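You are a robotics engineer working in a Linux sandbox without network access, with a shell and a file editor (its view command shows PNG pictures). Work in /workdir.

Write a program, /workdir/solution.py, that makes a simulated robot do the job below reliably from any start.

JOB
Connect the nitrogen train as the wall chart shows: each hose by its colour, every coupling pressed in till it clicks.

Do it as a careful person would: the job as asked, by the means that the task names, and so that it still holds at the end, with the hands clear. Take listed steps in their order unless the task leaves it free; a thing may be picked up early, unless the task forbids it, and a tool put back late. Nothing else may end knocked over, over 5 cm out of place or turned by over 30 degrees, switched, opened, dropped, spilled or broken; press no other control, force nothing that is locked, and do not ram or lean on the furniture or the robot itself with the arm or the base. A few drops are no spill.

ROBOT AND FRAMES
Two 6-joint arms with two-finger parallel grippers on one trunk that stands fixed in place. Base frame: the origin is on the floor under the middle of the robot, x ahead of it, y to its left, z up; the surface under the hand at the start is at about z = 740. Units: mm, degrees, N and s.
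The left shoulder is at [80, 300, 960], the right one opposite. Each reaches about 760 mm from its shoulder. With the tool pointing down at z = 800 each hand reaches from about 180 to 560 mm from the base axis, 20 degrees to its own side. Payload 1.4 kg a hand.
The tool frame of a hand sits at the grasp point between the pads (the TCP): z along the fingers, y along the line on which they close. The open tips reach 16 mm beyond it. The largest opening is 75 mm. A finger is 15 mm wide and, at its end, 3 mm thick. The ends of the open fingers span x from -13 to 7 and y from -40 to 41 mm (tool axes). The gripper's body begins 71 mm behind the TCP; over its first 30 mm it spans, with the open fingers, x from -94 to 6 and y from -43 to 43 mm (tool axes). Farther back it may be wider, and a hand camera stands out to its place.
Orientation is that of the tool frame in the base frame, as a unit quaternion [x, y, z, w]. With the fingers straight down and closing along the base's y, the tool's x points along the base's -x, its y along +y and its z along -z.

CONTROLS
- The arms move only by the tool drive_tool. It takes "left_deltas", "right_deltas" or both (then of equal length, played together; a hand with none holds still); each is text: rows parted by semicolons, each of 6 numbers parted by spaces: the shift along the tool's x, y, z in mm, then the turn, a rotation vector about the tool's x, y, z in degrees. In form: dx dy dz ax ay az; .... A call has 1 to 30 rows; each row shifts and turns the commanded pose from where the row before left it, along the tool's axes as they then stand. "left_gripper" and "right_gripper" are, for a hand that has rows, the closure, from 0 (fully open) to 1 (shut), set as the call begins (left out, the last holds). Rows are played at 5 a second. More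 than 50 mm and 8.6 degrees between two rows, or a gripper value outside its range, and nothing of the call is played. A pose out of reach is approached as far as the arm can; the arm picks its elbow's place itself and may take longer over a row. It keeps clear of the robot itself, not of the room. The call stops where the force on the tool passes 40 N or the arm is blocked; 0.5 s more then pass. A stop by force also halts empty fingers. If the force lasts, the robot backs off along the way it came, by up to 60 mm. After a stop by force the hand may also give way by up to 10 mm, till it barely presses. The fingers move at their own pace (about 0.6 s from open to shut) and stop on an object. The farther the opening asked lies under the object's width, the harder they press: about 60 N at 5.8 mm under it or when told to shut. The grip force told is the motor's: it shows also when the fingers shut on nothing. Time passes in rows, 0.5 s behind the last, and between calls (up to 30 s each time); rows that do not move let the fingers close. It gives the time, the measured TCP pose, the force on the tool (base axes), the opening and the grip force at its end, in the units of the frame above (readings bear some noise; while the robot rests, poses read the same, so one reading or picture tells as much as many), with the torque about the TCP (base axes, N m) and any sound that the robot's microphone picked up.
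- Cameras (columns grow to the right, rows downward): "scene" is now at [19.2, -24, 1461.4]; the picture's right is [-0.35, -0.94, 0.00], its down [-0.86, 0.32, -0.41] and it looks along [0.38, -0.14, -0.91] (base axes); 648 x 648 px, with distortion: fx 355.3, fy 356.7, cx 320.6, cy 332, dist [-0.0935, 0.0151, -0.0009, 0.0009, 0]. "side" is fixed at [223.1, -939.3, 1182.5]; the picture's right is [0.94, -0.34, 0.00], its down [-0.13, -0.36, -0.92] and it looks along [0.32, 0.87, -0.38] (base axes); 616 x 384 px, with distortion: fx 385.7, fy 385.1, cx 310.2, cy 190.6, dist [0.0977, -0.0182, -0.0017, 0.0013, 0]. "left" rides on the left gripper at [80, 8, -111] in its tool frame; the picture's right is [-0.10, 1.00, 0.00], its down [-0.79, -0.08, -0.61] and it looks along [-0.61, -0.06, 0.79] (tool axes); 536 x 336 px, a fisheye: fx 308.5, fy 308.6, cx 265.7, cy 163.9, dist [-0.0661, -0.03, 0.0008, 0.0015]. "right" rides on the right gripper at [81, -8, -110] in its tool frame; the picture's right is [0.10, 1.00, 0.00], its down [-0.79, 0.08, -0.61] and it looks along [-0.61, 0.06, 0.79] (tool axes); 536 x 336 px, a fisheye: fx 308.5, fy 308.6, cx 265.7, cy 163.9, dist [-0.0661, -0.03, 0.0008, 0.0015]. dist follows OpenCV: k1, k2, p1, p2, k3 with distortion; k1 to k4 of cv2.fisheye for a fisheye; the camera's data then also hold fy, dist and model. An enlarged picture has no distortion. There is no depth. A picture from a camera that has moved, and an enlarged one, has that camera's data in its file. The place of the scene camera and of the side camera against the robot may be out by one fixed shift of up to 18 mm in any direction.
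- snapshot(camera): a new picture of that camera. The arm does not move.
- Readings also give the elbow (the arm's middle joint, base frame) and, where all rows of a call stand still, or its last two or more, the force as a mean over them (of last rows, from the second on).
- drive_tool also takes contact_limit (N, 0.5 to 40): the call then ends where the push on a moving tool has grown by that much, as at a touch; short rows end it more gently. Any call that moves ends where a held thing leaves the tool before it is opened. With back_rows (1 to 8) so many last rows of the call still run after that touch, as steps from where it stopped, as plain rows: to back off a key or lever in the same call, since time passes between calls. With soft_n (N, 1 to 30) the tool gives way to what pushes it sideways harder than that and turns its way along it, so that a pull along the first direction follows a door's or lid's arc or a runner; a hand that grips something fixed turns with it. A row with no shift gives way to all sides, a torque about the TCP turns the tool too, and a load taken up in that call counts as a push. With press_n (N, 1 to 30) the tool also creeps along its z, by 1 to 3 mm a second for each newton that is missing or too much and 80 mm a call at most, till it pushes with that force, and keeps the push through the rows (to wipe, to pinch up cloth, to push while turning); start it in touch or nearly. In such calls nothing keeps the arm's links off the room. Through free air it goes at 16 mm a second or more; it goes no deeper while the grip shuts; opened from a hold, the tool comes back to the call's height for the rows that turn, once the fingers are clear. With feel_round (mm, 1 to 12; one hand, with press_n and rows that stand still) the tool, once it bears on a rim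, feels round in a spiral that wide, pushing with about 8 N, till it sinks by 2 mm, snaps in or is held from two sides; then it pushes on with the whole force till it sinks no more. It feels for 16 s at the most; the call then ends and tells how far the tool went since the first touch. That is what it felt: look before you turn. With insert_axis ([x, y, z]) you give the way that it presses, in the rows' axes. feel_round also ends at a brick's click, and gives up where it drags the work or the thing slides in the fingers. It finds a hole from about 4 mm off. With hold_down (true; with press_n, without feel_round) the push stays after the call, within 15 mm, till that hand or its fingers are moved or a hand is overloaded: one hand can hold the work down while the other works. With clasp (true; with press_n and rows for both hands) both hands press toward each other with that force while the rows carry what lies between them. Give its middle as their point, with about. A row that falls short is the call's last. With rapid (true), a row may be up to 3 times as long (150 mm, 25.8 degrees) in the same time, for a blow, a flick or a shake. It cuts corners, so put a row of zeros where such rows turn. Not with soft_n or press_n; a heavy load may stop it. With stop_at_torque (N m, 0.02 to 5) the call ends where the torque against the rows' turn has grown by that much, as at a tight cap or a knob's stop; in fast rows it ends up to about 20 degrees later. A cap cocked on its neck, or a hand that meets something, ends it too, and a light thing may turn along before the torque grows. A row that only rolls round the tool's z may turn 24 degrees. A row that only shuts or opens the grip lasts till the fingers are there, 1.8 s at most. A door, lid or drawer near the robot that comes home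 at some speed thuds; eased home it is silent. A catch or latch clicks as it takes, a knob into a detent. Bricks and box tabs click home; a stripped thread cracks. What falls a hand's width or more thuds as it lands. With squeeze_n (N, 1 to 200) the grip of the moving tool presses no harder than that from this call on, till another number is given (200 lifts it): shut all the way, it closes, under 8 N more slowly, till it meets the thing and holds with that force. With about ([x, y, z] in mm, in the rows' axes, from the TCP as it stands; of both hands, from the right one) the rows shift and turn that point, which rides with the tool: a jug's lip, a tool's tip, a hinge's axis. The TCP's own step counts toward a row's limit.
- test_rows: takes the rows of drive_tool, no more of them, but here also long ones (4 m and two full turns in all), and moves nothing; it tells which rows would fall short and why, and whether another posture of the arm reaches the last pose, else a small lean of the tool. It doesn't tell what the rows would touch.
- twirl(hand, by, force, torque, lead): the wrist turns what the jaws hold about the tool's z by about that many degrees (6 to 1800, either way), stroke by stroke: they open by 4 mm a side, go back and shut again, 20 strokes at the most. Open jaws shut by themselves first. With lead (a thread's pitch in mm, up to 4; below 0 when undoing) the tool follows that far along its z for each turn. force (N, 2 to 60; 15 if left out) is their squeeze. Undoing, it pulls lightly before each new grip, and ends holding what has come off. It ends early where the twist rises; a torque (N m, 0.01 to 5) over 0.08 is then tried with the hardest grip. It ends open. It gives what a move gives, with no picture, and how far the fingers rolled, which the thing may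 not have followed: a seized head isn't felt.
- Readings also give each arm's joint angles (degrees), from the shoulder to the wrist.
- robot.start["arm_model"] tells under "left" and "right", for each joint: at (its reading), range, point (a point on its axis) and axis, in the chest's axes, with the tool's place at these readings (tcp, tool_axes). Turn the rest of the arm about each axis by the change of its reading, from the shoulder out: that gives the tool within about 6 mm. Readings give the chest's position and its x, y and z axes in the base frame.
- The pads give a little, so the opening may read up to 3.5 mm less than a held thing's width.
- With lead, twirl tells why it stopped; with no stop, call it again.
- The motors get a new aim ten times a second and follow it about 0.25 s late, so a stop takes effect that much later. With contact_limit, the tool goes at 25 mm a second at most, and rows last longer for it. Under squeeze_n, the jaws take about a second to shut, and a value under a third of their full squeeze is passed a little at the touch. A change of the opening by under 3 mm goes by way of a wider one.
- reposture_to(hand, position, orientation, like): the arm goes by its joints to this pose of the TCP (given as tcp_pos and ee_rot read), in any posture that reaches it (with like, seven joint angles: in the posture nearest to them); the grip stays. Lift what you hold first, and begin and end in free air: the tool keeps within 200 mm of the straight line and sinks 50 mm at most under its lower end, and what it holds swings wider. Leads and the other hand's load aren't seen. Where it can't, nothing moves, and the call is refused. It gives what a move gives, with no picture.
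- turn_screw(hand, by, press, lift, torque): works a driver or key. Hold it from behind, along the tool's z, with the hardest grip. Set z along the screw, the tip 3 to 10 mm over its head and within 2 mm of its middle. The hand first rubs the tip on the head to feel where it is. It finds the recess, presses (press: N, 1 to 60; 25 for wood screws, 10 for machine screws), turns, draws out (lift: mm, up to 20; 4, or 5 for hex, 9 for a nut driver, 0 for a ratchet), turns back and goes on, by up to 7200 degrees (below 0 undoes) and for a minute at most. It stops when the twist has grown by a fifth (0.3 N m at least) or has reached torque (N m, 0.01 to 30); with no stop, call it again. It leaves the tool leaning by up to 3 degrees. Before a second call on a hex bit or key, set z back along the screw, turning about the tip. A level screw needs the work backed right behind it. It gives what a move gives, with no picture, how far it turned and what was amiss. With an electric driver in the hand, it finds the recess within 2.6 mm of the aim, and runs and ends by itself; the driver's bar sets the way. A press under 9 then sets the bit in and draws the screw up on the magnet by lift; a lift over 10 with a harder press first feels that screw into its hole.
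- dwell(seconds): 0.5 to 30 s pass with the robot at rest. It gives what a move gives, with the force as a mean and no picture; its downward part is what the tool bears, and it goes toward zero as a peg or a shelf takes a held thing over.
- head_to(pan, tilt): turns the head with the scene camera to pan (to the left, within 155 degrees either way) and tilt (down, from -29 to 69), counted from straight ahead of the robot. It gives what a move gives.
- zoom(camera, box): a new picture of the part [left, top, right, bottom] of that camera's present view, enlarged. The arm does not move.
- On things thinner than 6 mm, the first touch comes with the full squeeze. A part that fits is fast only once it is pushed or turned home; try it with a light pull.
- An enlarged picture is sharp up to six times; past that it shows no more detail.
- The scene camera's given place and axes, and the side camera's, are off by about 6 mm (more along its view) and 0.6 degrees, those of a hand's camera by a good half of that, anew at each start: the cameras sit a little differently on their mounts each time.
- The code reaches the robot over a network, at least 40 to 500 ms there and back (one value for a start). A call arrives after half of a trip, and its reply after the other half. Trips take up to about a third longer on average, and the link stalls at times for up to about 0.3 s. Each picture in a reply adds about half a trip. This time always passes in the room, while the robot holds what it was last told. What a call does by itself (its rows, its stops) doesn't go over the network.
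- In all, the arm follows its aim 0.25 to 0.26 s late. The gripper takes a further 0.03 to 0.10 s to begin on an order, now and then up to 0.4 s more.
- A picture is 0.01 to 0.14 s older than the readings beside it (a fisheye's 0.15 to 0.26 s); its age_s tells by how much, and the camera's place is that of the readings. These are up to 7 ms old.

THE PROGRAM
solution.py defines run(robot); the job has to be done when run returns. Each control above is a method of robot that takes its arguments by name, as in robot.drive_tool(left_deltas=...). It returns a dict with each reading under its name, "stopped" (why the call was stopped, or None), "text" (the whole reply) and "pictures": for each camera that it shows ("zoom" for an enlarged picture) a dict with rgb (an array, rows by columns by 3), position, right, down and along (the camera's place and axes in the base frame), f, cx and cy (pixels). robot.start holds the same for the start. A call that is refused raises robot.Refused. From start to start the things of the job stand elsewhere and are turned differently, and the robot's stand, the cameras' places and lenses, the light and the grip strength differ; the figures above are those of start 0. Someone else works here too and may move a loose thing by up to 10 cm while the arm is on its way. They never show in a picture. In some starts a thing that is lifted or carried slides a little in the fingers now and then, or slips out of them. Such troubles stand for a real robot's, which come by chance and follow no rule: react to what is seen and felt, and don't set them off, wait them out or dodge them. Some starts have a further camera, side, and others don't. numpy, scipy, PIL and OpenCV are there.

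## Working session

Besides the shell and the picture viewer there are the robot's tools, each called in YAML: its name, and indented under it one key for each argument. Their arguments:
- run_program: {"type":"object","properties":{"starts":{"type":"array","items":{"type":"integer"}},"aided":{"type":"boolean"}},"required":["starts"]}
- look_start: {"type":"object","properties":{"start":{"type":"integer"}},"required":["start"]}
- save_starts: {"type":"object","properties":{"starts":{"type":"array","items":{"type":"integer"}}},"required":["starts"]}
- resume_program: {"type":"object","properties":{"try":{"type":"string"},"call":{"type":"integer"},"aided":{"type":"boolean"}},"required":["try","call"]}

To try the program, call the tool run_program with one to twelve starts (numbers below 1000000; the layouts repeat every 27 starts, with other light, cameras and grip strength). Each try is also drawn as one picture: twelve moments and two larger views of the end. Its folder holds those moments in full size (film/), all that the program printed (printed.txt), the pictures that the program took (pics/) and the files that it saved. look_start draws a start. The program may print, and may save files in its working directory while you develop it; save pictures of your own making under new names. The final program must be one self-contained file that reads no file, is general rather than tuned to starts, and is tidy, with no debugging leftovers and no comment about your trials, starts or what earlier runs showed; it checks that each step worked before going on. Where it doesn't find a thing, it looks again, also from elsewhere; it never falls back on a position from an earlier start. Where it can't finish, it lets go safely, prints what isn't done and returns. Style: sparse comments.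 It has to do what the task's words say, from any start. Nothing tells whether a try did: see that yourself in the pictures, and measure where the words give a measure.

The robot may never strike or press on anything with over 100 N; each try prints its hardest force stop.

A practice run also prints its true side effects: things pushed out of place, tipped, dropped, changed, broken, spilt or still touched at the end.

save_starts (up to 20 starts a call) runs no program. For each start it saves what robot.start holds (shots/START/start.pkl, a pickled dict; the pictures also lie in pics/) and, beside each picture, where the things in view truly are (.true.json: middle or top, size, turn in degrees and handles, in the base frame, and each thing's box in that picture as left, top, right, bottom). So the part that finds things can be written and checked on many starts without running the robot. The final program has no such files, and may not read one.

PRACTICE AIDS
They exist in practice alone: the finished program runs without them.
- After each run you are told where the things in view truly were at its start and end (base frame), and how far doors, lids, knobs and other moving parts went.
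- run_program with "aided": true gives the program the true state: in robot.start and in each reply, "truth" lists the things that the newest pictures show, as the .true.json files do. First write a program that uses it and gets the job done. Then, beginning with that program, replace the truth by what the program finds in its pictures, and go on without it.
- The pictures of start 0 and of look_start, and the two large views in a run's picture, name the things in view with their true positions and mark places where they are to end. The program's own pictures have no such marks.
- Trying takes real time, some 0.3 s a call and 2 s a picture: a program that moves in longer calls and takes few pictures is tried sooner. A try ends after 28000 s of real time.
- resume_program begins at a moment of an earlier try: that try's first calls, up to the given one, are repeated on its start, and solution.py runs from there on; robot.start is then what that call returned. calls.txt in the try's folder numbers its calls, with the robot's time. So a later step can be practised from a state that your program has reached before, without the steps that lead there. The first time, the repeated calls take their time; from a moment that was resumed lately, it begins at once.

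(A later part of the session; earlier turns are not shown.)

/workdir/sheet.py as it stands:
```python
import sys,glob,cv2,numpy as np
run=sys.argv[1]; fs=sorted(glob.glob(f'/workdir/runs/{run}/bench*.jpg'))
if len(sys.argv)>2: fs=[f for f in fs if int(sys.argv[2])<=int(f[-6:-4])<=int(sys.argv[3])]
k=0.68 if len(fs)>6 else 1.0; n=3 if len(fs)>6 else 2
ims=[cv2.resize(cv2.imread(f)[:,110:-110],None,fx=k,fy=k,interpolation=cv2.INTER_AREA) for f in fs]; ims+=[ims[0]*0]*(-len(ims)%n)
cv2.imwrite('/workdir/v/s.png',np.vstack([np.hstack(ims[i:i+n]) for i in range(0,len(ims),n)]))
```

View /workdir/v/s.png

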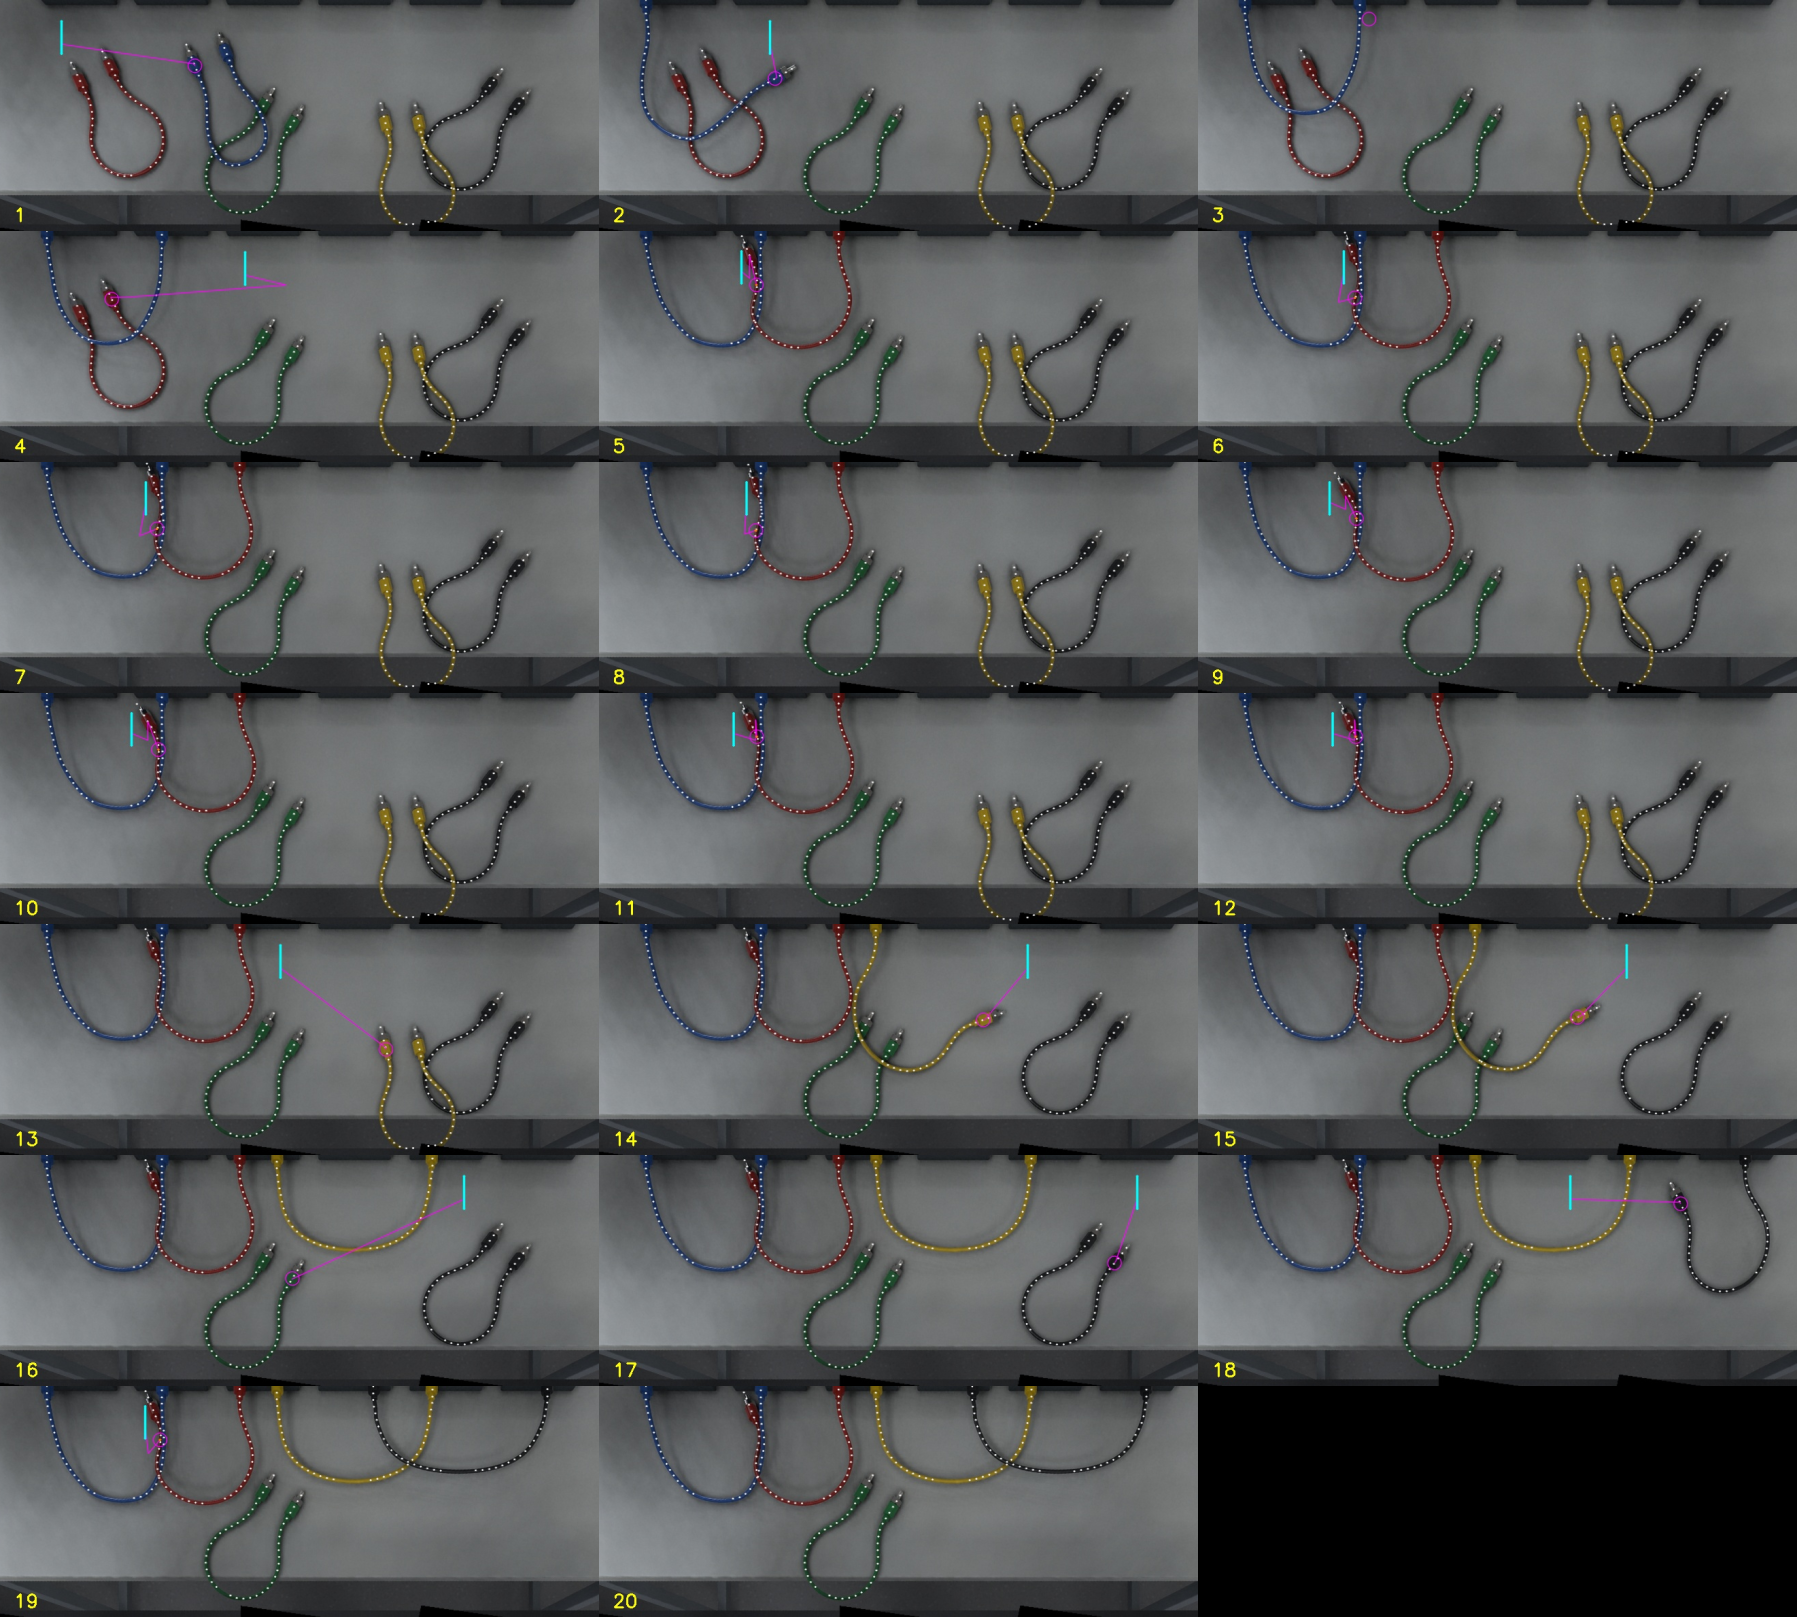

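```bash
cd /workdir && for s in 0 1 3; do echo == $s; grep -v "haul\|grip 15\|calib" runs/025_start$s/log.txt | sed 's/true-nom//; s/SURVEY \([0-9]*\) .*)/S\1/' | cut -c1-150; done; python3 sheet.py 025_start0; cp v/s.png v/s0.png; python3 sheet.py 025_start1
```

```text
== 0
[46 59s] S1  
[57 59s] LAY left blue(135,-111,0) st-3 tilt15 turn0 open32 cost1 sweep None retreat (0,0) route 4
[71 84s] S2  
[72 84s] PLUG right green(83,-299,-26) st-3 tilt44 turn0 open32 cost-2 sweep None retreat (0,0) 8 False route 4
[95 120s]    probe 8 0.0,0.0 -> 1.8,0.3 3N:6.1 12N:12.4 21N:15.0 pull 0.4  [-0.7  0.4 -0.6] yaw -0 pitch -1 SNAP
[101 126s] S3 8:12.5 
[102 126s] LAY right yellow(101,-493,20) st-3 tilt44 turn0 open32 cost-6 sweep None retreat (0,0) route 4
[117 147s] S4 8:12.5 
[117 147s] LAY right yellow(83,-502,14) st-3 tilt44 turn0 open32 cost-6 sweep None retreat (0,0) route 4
[132 168s] S5 8:12.5 
[132 168s] PLUG right green(92,-409,48) st-3 tilt44 turn0 open32 cost-4 sweep None retreat (0,0) 5 True route 4
[153 198s]    probe 5 1.0,0.2 -> 0.3,0.1 3N:2.4 12N:9.2 21N:13.1 pull 0.8  [0.4 0.3 1.2] yaw 1 pitch 0 SNAP
[159 206s] S6 5:12.0 8:13.0 
[159 206s] PLUG left red(44,-70,-14) st-3 tilt44 turn0 open32 cost-3 sweep None retreat (0,0) 3 False route 4
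[176 233s]    probe 3 0.0,0.0 -> 0.1,-1.7 3N:2.6 12N:4.0 0N:0.5 pull 0.6  [-1.  -0.7 -1.4] yaw 0 pitch -1 
[182 240s]    probe 3 0.0,1.5 -> -2.7,7.5 3N:2.8 12N:4.2 0N:2.0 pull 1.3  [-0.1  1.6 -2. ] yaw 0 pitch 1 
[188 248s]    probe 3 0.0,1.5 -> -3.5,8.3 3N:3.0 12N:4.4 0N:2.0 pull 1.8  [-0.   1.4 -1.8] yaw 0 pitch -1 
[196 257s]    probe 3 0.0,1.5 -> -0.4,5.5 3N:2.7 12N:3.8 0N:-0.1 pull 1.5  [-0.5  1.9 -2.2] yaw 0 pitch -1 
[203 265s]    probe 3 0.0,1.5 -> 1.4,6.7 3N:2.7 12N:4.1 0N:1.0 pull 1.5  [ 0.5  1.5 -2. ] yaw 0 pitch 1 
[210 273s]    probe 3 0.0,1.5 -> -0.9,6.8 3N:2.9 12N:4.2 0N:0.6 pull 1.5  [ 0.5  0.8 -1.4] yaw 0 pitch 1 
[217 281s]    probe 3 0.0,1.5 -> 1.8,4.8 3N:2.9 12N:4.2 0N:-1.2 pull 1.4  [ 0.   1.8 -2.3] yaw 0 pitch -1 
[225 290s]    probe 3 -0.5,1.0 -> -1.8,9.2 3N:3.1 12N:4.0 0N:2.0 pull 2.3  [ 0.7  1.1 -2.2] yaw 0 pitch 0 
[237 302s]    probe 3 -0.5,1.0 -> -0.7,6.8 3N:2.9 12N:3.9 0N:-0.4 pull 2.6  [ 0.1  1.2 -2.3] yaw 0 pitch -2 
[246 312s]    probe 3 -0.5,1.0 -> -1.4,7.8 3N:2.7 12N:4.3 0N:1.6 pull 1.9  [-0.1  1.1 -2.1] yaw 0 pitch 0 
[254 321s]    probe 3 -0.5,1.0 -> 0.4,5.3 3N:2.7 12N:4.0 0N:1.7 pull 1.0  [ 0.5  1.8 -1.9] yaw 0 pitch -1 
[262 330s]    probe 3 -0.5,1.0 -> -1.2,5.2 3N:2.7 12N:4.4 0N:1.4 pull 1.3  [ 0.8  1.4 -2.7] yaw 0 pitch 1 
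the red coupling did not click; trying again
[270 345s] S7 5:12.0 8:13.0 
[272 345s] PLUG left blue(105,-122,-16) st-3 tilt44 turn0 open32 cost-2 sweep None retreat (0,0) 0 False route 4
[288 374s]    probe 0 0.0,0.0 -> 1.1,-0.3 3N:2.3 12N:10.1 21N:13.2 pull 0.5  [-0.4 -0.8 -1.2] yaw -1 pitch -1 SNAP
[294 382s] S8 0:12.5 5:12.0 8:13.0 
[294 382s] PLUG left blue(119,-124,-58) st-3 tilt44 turn0 open32 cost-2 sweep None retreat (0,0) 2 True route 4
[314 413s]    probe 2 0.7,-0.2 -> 2.8,-0.2 3N:6.1 12N:11.8 21N:15.2 pull 1.6  [-2.1 -0.   0.9] yaw -1 pitch -6 SNAP
[320 422s] S9 0:12.5 2:11.0 5:12.0 8:13.0 
[320 422s] PLUG left red(42,-70,-16) st1 tilt44 turn18 open36 cost22 sweep None retreat (0,0) 3 False route 6
[347 461s]    probe 3 1.5,-0.2 -> 3.5,0.5 3N:6.8 12N:8.4 0N:5.5 pull 0.7  [-5.4 -1.  -0.7] yaw -2 pitch 6 
[355 470s]    probe 3 0.5,-0.7 -> -0.5,8.8 3N:6.4 12N:8.3 0N:3.8 pull 2.0  [-4.3  1.7 -3. ] yaw -2 pitch 8 
[363 480s]    probe 3 0.5,-0.7 -> -1.3,7.5 3N:6.9 12N:8.6 0N:5.1 pull 2.0  [-3.9  1.7 -2.5] yaw -2 pitch 6 
[369 487s]    probe 3 0.5,-0.7 -> 0.4,7.0 3N:6.7 12N:8.5 0N:5.7 pull 1.1  [-4.7  1.9 -2.2] yaw -1 pitch 7 
[378 502s]    probe 3 0.5,-0.7 -> 0.8,5.4 3N:7.8 12N:15.2 21N:15.0 24N:17.9 pull 1.2  [-4.3  1.7 -2. ] yaw -1 pitch 6 SNAP
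[384 511s] S10 0:12.5 2:11.5 3:12.5 5:12.0 8:13.0 
[384 511s] LAY left red(28,-133,16) st-70 tilt44 turn0 open22 cost53 sweep (-0,-24) retreat (-0,-24) route 4
[387 519s]    seen 0.95 [ 1.1 -3.4  0. ]
[401 535s]    settle 5 [ 4.1 -2.8  3.5] load [-0.7  0.   0.5  1.6  0.6 -0.5]
[402 537s]    grip 0.0 miss [ 4.1 -2.8  3.5]  [ 0.1 42.9  0.3] yaw 19 pitch 7
the fingers missed the red coupling; trying again
[408 546s] S11 0:12.5 2:11.5 3:12.5 5:12.0 8:13.0 
[408 546s] LAY left red(44,-96,38) st-26 tilt44 turn0 open22 cost11 sweep (-0,0) retreat (0,0) route 4
[423 570s]    grip 7.9 miss [1.4 0.  1.1]  [-5.3 -1.3 -0.5] yaw -0 pitch 4
[433 584s] S12 0:12.5 2:11.0 3:12.0 5:12.0 8:13.0 
[433 584s] PLUG left red(62,-67,50) st-3 tilt44 turn0 open32 cost-3 sweep None retreat (0,0) 1 True route 4
[452 615s]    probe 1 1.3,1.3 -> 2.5,0.4 3N:3.2 12N:10.7 21N:14.4 pull 0.9  [-2.  -2.6  1.5] yaw -0 pitch -2 SNAP
[458 623s] S13 0:12.5 2:11.0 1:12.5 3:12.5 5:12.0 8:13.0 
[459 623s] PLUG right yellow(72,-500,16) st-3 tilt44 turn0 open32 cost-6 sweep None retreat (0,0) 7 False route 4
[476 646s]    probe 7 0.8,0.2 -> 2.9,0.5 3N:3.4 12N:4.4 0N:2.5 pull 1.6  [-1.7  0.  -0.8] yaw 1 pitch -1 
[482 654s]    probe 7 -0.2,-0.3 -> 2.0,2.0 3N:3.3 12N:4.4 0N:2.4 pull 3.2  [-2.2  2.2 -0.9] yaw 1 pitch 0 
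[488 664s]    probe 7 -0.2,-0.8 -> 1.7,1.2 3N:3.5 12N:7.5 21N:15.5 pull 3.3  [-2.2  2.5 -1.6] yaw 0 pitch 0 SNAP
[495 671s] S14 0:12.5 2:11.0 1:12.5 3:12.5 7:12.5 5:12.0 8:13.0 
[495 671s] PLUG right yellow(81,-416,38) st-3 tilt44 turn0 open32 cost-4 sweep None retreat (0,0) 4 True route 6
[515 703s]    probe 4 1.0,0.4 -> -1.8,1.0 3N:5.3 12N:10.6 21N:13.1 pull 0.4  [-1.2 -0.1 -1.4] yaw 1 pitch -1 SNAP
[522 712s] S15 0:12.5 2:11.0 1:12.5 3:12.5 4:12.0 7:13.0 5:12.5 8:12.5 
[522 712s] PLUG right black(78,-642,22) st-3 tilt44 turn0 open32 cost-9 sweep None retreat (0,0) 9 False route 4
[525 717s]    seen 0.91 [-2.3 -1.8  7. ]
[538 734s]    probe 9 0.4,0.6 -> 2.3,-2.3 3N:1.8 12N:3.1 0N:0.5 pull 0.8  [ 0.6  0.9 -0.8] yaw 1 pitch 0 
[547 744s]    probe 9 -0.1,1.1 -> 2.5,2.5 3N:2.0 12N:2.9 0N:0.4 pull 1.2  [ 1.5  2.4 -1.4] yaw 1 pitch 2 
[553 754s]    probe 9 -0.6,0.6 -> 1.5,2.8 3N:1.9 12N:9.5 21N:12.5 pull 1.9  [ 1.3  2.3 -1.9] yaw -0 pitch 0 SNAP
[559 760s] S16 0:12.5 2:11.0 1:12.5 3:12.5 4:12.0 7:13.0 5:12.5 8:12.5 9:12.0 
[559 760s] PLUG right black(85,-586,34) st-3 tilt44 turn0 open32 cost-3 sweep (0,0) retreat (-11,0) 6 True route 6
[562 765s]    seen 0.86 [-0.6 -0.8  7. ]
[582 796s]    probe 6 0.6,1.0 -> 0.2,0.4 3N:2.2 12N:7.6 21N:12.7 pull 0.8  [0.8 0.8 0.5] yaw 0 pitch -2 SNAP
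[588 804s] SURVEY 17  0:12.5 2:11.0 1:12.5 3:12.5 4:12.0 7:13.0 5:12.5 8:12.5 6:11.0 9:12.0 
[591 804s] SURVEY 18  0:12.5 2:11.0 1:12.5 3:12.5 4:12.0 7:13.0 5:12.5 8:12.5 6:11.0 9:12.0 
[591 804s] clicked 10 setbacks {'blue': 0.5, 'yellow': 1.0, 'red': 2.5} steps 16 real 1310
== 1
[46 55s] S1  
[47 55s] LAY left blue(56,-237,24) st-3 tilt44 turn0 open32 cost-1 sweep None retreat (0,0) route 4
[63 80s] S2  
[63 80s] PLUG right green(122,-367,-42) st-3 tilt44 turn0 open32 cost-1 sweep None retreat (0,0) 8 False route 4
[81 108s]    probe 8 0.0,0.0 -> -0.2,-0.4 3N:2.2 12N:5.5 21N:12.9 pull 0.6  [-0.3  0.3  0.9] yaw 0 pitch 0 SNAP
[87 114s] S3 8:12.5 
[87 114s] PLUG right green(71,-409,32) st-3 tilt44 turn0 open32 cost-2 sweep None retreat (0,0) 5 True route 4
[93 123s]    grip 14.8 miss [-1.4 -1.9  0.2]  [-0.7  0.1  0.8] yaw 0 pitch 2
[108 142s]    probe 5 -0.1,-0.2 -> -0.5,0.2 3N:4.8 12N:10.6 21N:14.3 pull 0.5  [-1.9 -0.2  1.1] yaw -0 pitch 2 SNAP
[114 150s] S4 5:12.5 8:12.5 
[117 150s] PLUG left blue(131,-230,36) st-3 tilt44 turn0 open32 cost-1 sweep None retreat (0,0) 0 False route 4
[124 162s]    grip 14.8 miss [-1.2  1.5 -0.7]  [ 0.6 -1.1 -0.1] yaw -1 pitch -1
[135 179s]    probe 0 0.0,0.0 -> -0.6,0.2 3N:2.6 12N:8.4 21N:11.5 pull 0.5  [ 4.9 -0.5  0.2] yaw -0 pitch -1 SNAP
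[141 185s] S5 0:14.0 5:12.5 8:13.0 
[141 185s] PLUG left blue(150,-176,-74) st-3 tilt44 turn0 open32 cost-2 sweep None retreat (0,0) 2 True route 4
[158 213s]    probe 2 -0.3,0.1 -> 1.6,-1.2 3N:2.3 12N:7.7 21N:10.8 pull 0.6  [ 3.2 -0.   1.1] yaw -1 pitch 1 SNAP
[164 220s] S6 0:13.5 2:11.5 5:12.5 8:13.0 
[164 220s] PLUG left red(31,-68,20) st-3 tilt44 turn0 open32 cost-5 sweep None retreat (0,0) 3 False route 6
[167 227s]    seen 1.00 [-4.3 -0.  -1.5]
[186 256s]    probe 3 0.4,-0.3 -> 0.9,-0.4 3N:5.4 12N:12.9 21N:16.0 pull 0.6  [-1.   0.2  1.1] yaw -1 pitch 0 SNAP
[192 265s] S7 0:13.5 2:11.5 3:12.5 5:12.5 8:13.0 
[195 265s] LAY left red(37,-112,24) st-70 tilt15 turn0 open22 cost39 sweep (0,-0) retreat (-90,0) route 4
[198 271s]    seen 0.64 [-4.9 -4.9 -5.5]
[202 274s] S8 0:14.0 2:12.0 3:12.5 5:12.5 8:13.0 
[202 274s] LAY left red(37,-112,24) st-70 tilt15 turn0 open22 cost39 sweep (0,-0) retreat (-89,0) route 4
[215 292s]   ! None stopped in row 1 (left hand): the force on the tool passed its limit at 40 N (the readings are from after the stop); the commanded
the left arm: stopped in row 1 (left hand): the force on the tool passed its limit at 40 N (the readings are from after the stop); the commanded pose 
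[222 299s] S9 0:14.0 2:11.5 3:12.5 5:12.5 8:13.0 
[222 299s] LAY left red(37,-110,28) st-26 tilt44 turn-20 open22 cost22 sweep (0,-0) retreat (0,0) route 4
[235 318s]    grip 8.0 miss [0.3 0.6 2. ]  [ 0.9  1.5 -1.5] yaw 3 pitch 2
[244 329s] S10 0:14.0 2:10.5 3:12.5 5:12.5 8:13.0 
[244 329s] PLUG left red(65,-74,50) st-3 tilt44 turn0 open32 cost-4 sweep None retreat (0,0) 1 True route 4
[263 356s]    probe 1 0.5,-0.3 -> 1.3,-2.0 3N:2.8 12N:3.7 0N:1.7 pull 0.3  [ 1.5 -0.8  1.5] yaw -0 pitch 7 
[272 366s]    probe 1 0.0,1.2 -> 0.3,1.7 3N:2.7 12N:4.9 0N:3.1 pull 1.2  [ 1.3 -1.2  1.1] yaw -0 pitch 0 
[284 379s]    probe 1 -1.5,-1.3 -> -1.7,-1.5 3N:2.4 12N:3.9 0N:1.7 pull 1.5  [ 0.4 -1.6  0.9] yaw -1 pitch -0 
[296 394s]    probe 1 3.0,0.7 -> 3.3,2.2 3N:3.4 12N:8.0 21N:14.7 pull 1.4  [ 1.2 -0.3  0.6] yaw -0 pitch 2 SNAP
[302 400s] S11 0:14.0 2:10.5 1:12.5 3:13.0 5:12.5 8:13.0 
[302 400s] PLUG right yellow(96,-499,-8) st-3 tilt44 turn0 open32 cost-4 sweep None retreat (0,0) 4 False route 6
[310 411s]    grip 14.8 miss [-2.5 -2.3  0. ]  [ 0.1  1.9 -0.5] yaw -0 pitch -1
[329 438s]    probe 4 -0.3,-0.0 -> -0.5,-1.3 3N:3.5 12N:12.1 21N:14.5 pull 1.2  [ 0.3 -0.2  0.7] yaw -0 pitch 0 SNAP
[335 446s] S12 0:14.0 2:10.5 1:12.5 3:12.5 4:12.5 5:12.5 8:12.5 
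[335 446s] LAY right yellow(41,-418,-22) st-26 tilt44 turn0 open22 cost7 sweep None retreat (0,0) route 4
[346 463s]    grip 8.0 miss [ 0.7 -0.8  0.4]  [-1.4 -1.6  1.2] yaw -3 pitch 5
[355 473s] S13 0:13.5 2:10.5 1:12.5 3:13.0 4:12.5 5:12.0 8:12.5 
[355 473s] PLUG right yellow(63,-469,-52) st-3 tilt44 turn0 open32 cost-4 sweep None retreat (0,0) 7 True route 4
[376 503s]    probe 7 -0.3,-0.4 -> -0.8,-1.5 3N:3.1 12N:4.3 0N:2.1 pull 0.5  [-1.8  0.3 -1. ] yaw 0 pitch -2 
[386 516s]    probe 7 0.2,1.6 -> -0.5,3.6 3N:3.8 12N:10.5 21N:15.1 pull 3.1  [-3.  -1.6 -1.5] yaw -0 pitch -2 SNAP
[393 525s] S14 0:14.0 2:10.5 1:13.0 3:13.0 4:13.0 7:13.0 5:12.0 8:12.5 
[393 525s] PLUG right black(66,-633,-8) st-3 tilt44 turn0 open32 cost-7 sweep None retreat (0,0) 6 False route 4
[399 534s]    grip 14.8 miss [ 0.9 -0.5  0.1]  [-1.9 -0.2  0. ] yaw -0 pitch -1
[411 551s]    probe 6 -0.4,0.5 -> -0.6,-0.0 3N:5.4 12N:12.0 21N:14.8 pull 1.0  [-2.1  0.3  0.2] yaw -0 pitch 0 SNAP
[417 559s] S15 0:14.0 2:10.5 1:13.0 3:13.0 4:13.0 7:13.0 5:12.0 8:12.5 6:8.0|0.74 
[417 559s] G right black(22,-431,0) st-3 tilt44 turn0 open30 cost0 sweep None retreat (0,0) route 0
[428 574s]    grip 14.8 miss [ 1.2  1.3 -0.8]  [ 3.6 -1.1  0.5] yaw 0 pitch -1
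[429 578s]    pressed 21N:9.8 []
[435 586s] S16 0:14.0 2:10.5 1:13.0 3:13.0 4:13.0 7:13.0 5:12.0 8:12.5 6:8.5|0.73 
[435 586s] G right black(22,-431,0) st-3 tilt44 turn0 open30 cost0 sweep None retreat (0,0) route 0
[448 604s]    grip 14.8 miss [3.6 1.5 0.6]  [ 0.7 -0.1 -0.7] yaw -0 pitch -1
[449 608s]    pressed 21N:11.8 []
[455 616s] S17 0:14.0 2:10.5 1:12.5 3:12.5 4:13.0 7:13.0 5:12.0 8:12.5 6:7.0|0.74 
[455 616s] PLUG right black(97,-569,-58) st1 tilt44 turn0 open32 cost12 sweep (-0,-8) retreat (-0,-8) 9 True route 6
[458 620s]    seen 0.89 [-0.8  3.4  9.5]
[483 653s]    probe 9 -0.4,0.4 -> 0.1,1.6 3N:5.3 12N:10.5 21N:15.5 pull 2.6  [-3.9  0.4 -1.8] yaw 0 pitch 0 SNAP
[489 659s] SURVEY 18  0:13.5 2:10.5 1:12.5 3:13.0 4:13.0 7:13.0 5:12.5 8:12.0 6:1.5|0.74 9:11.5 
[492 659s] SURVEY 19  0:14.0 2:10.5 1:13.0 3:12.5 4:13.0 7:13.0 5:12.5 8:12.0 6:1.5|0.74 9:11.5 
[492 659s] clicked 10 setbacks {'blue': 0.5, 'red': 1.5, 'yellow': 0.5} steps 17 real 1016
== 3
[46 68s] S1  
[46 68s] PLUG right green(74,-286,-18) st-3 tilt44 turn0 open32 cost-1 sweep None retreat (0,0) 8 False route 4
[64 106s]    probe 8 0.0,0.0 -> 1.6,0.0 3N:3.3 12N:9.8 21N:14.1 pull 0.7  [1.4 0.4 0.8] yaw 1 pitch -0 SNAP
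[70 112s] S2 8:12.5 
[70 112s] PLUG right green(95,-423,52) st-3 tilt44 turn0 open32 cost-3 sweep None retreat (0,0) 5 True route 4
[89 147s]    probe 5 0.9,0.0 -> -1.0,0.7 3N:4.7 12N:11.4 21N:14.5 pull 0.8  [-1.3  0.6  0.7] yaw -0 pitch 3 SNAP
[95 156s] S3 5:12.5 8:13.0 
[95 156s] PLUG left red(30,-70,-10) st-3 tilt44 turn0 open32 cost-4 sweep None retreat (0,0) 1 False route 4
[111 188s]    probe 1 0.0,0.0 -> 0.4,0.2 3N:3.8 12N:10.1 21N:13.4 pull 1.2  [-1.5 -0.1 -0.1] yaw 0 pitch 0 SNAP
[117 196s] S4 1:12.0 5:12.0 8:13.0 
[117 196s] PLUG left red(43,-115,-20) st-3 tilt44 turn0 open32 cost-3 sweep None retreat (0,0) 3 True route 4
[138 233s]    probe 3 0.2,0.1 -> 1.0,-0.6 3N:5.1 12N:12.8 21N:15.4 pull 0.7  [-2.1 -0.4 -1.7] yaw 2 pitch -5 SNAP
[144 242s] S5 1:12.5 3:12.0 5:12.5 8:12.5 
[144 242s] PLUG left blue(110,-122,-30) st-3 tilt44 turn0 open32 cost-3 sweep None retreat (0,0) 0 False route 6
[168 287s]    probe 0 0.5,-0.1 -> 1.1,-0.6 3N:2.8 12N:7.2 21N:13.1 pull 0.2  [-1.1 -0.9  0.1] yaw 0 pitch 0 SNAP
[174 295s] S6 0:12.5 1:12.5 3:12.5 5:12.0 8:12.5 
[174 295s] PLUG left blue(51,-88,-22) st-3 tilt44 turn0 open32 cost-3 sweep None retreat (0,0) 2 True route 4
[189 325s]    probe 2 0.7,-0.3 -> 2.2,1.4 3N:6.5 12N:12.6 21N:15.9 pull 0.9  [-2.6 -0.1 -0.3] yaw 0 pitch 3 SNAP
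[195 335s] S7 0:12.5 2:12.5 1:12.5 3:12.5 5:12.0 8:12.5 
[203 335s] PLUG right yellow(150,-481,6) st-3 tilt44 turn0 open32 cost-1 sweep (0,0) retreat (0,0) 4 False route 6
[217 362s]   ! None stopped in row 1 (right hand): the held thing left the tool; the commanded pose is now the measured one []
the right arm: stopped in row 1 (right hand): the held thing left the tool; the commanded pose is now the measured one; trying again
[224 370s] S8 0:13.0 2:12.5 1:12.5 3:12.5 5:12.5 8:12.5 
[225 370s] PLUG right black(150,-667,-8) st-3 tilt44 turn0 open32 cost-8 sweep None retreat (0,0) 9 False route 4
[248 407s]    probe 9 0.2,0.3 -> -0.0,1.1 3N:2.0 12N:8.6 21N:12.4 pull 1.2  [ 2.3  1.6 -1.5] yaw 1 pitch 0 SNAP
[255 415s] S9 0:13.0 2:12.5 1:12.5 3:12.5 5:12.5 8:12.5 9:12.0 
[255 415s] PLUG right black(68,-589,28) st-3 tilt44 turn0 open32 cost-2 sweep (0,0) retreat (-13,0) 6 True route 6
[282 463s]    probe 6 0.1,0.5 -> -1.0,-1.4 3N:1.8 12N:6.2 21N:10.3 pull 0.9  [2.2 0.6 0.9] yaw 1 pitch -2 SNAP
[288 471s] S10 0:13.0 2:12.5 1:12.5 3:12.5 5:12.5 8:12.5 6:10.0 9:12.5 
[288 471s] G right black(20,-431,0) st-3 tilt44 turn0 open30 cost0 sweep None retreat (0,0) route 0
[295 490s]    pressed 21N:12.4 []
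[301 498s] S11 0:13.0 2:12.5 1:12.5 3:12.5 5:12.5 8:12.0 6:11.5 9:12.5 
[302 498s] PLUG right yellow(165,-469,14) st-3 tilt44 turn0 open32 cost-4 sweep None retreat (0,0) 4 False route 6
[326 541s]    probe 4 -0.1,0.1 -> -0.5,1.8 3N:5.8 12N:13.4 21N:15.8 pull 0.3  [-3.  -0.2 -0. ] yaw 0 pitch -0 SNAP
[332 550s] S12 0:13.0 2:12.5 1:12.5 3:12.5 4:13.0 5:12.0 8:12.5 6:11.5 9:12.5 
[332 550s] LAY right yellow(50,-401,-26) st-45 tilt44 turn0 open22 cost29 sweep (-0,-8) retreat (-0,-8) route 4
[345 574s]    grip 4.6 miss [ 0.9 -0.7  0.8]  [-1.7 -0.9 -0.6] yaw -0 pitch 0
[355 588s] S13 0:13.0 2:12.5 1:12.5 3:12.5 4:13.0 5:12.0 8:12.5 6:11.5 9:12.0 
[355 588s] PLUG right yellow(72,-418,-44) st-3 tilt44 turn0 open32 cost3 sweep (0,0) retreat (-24,0) 7 True route 6
[382 637s]    probe 7 -0.2,0.4 -> -1.3,-0.0 3N:5.4 12N:11.3 21N:15.2 pull 0.8  [-1.2  2.3 -0.2] yaw -1 pitch -6 SNAP
[388 644s] SURVEY 14  0:13.0 2:12.5 1:12.5 3:12.5 4:13.0 7:12.0 5:12.0 8:12.0 6:11.0 9:12.0 
[391 644s] SURVEY 15  0:13.0 2:12.5 1:12.5 3:12.5 4:13.0 7:12.0 5:12.0 8:12.0 6:11.0 9:12.0 
[391 644s] clicked 10 setbacks {'yellow': 1.5} steps 13 real 986
```

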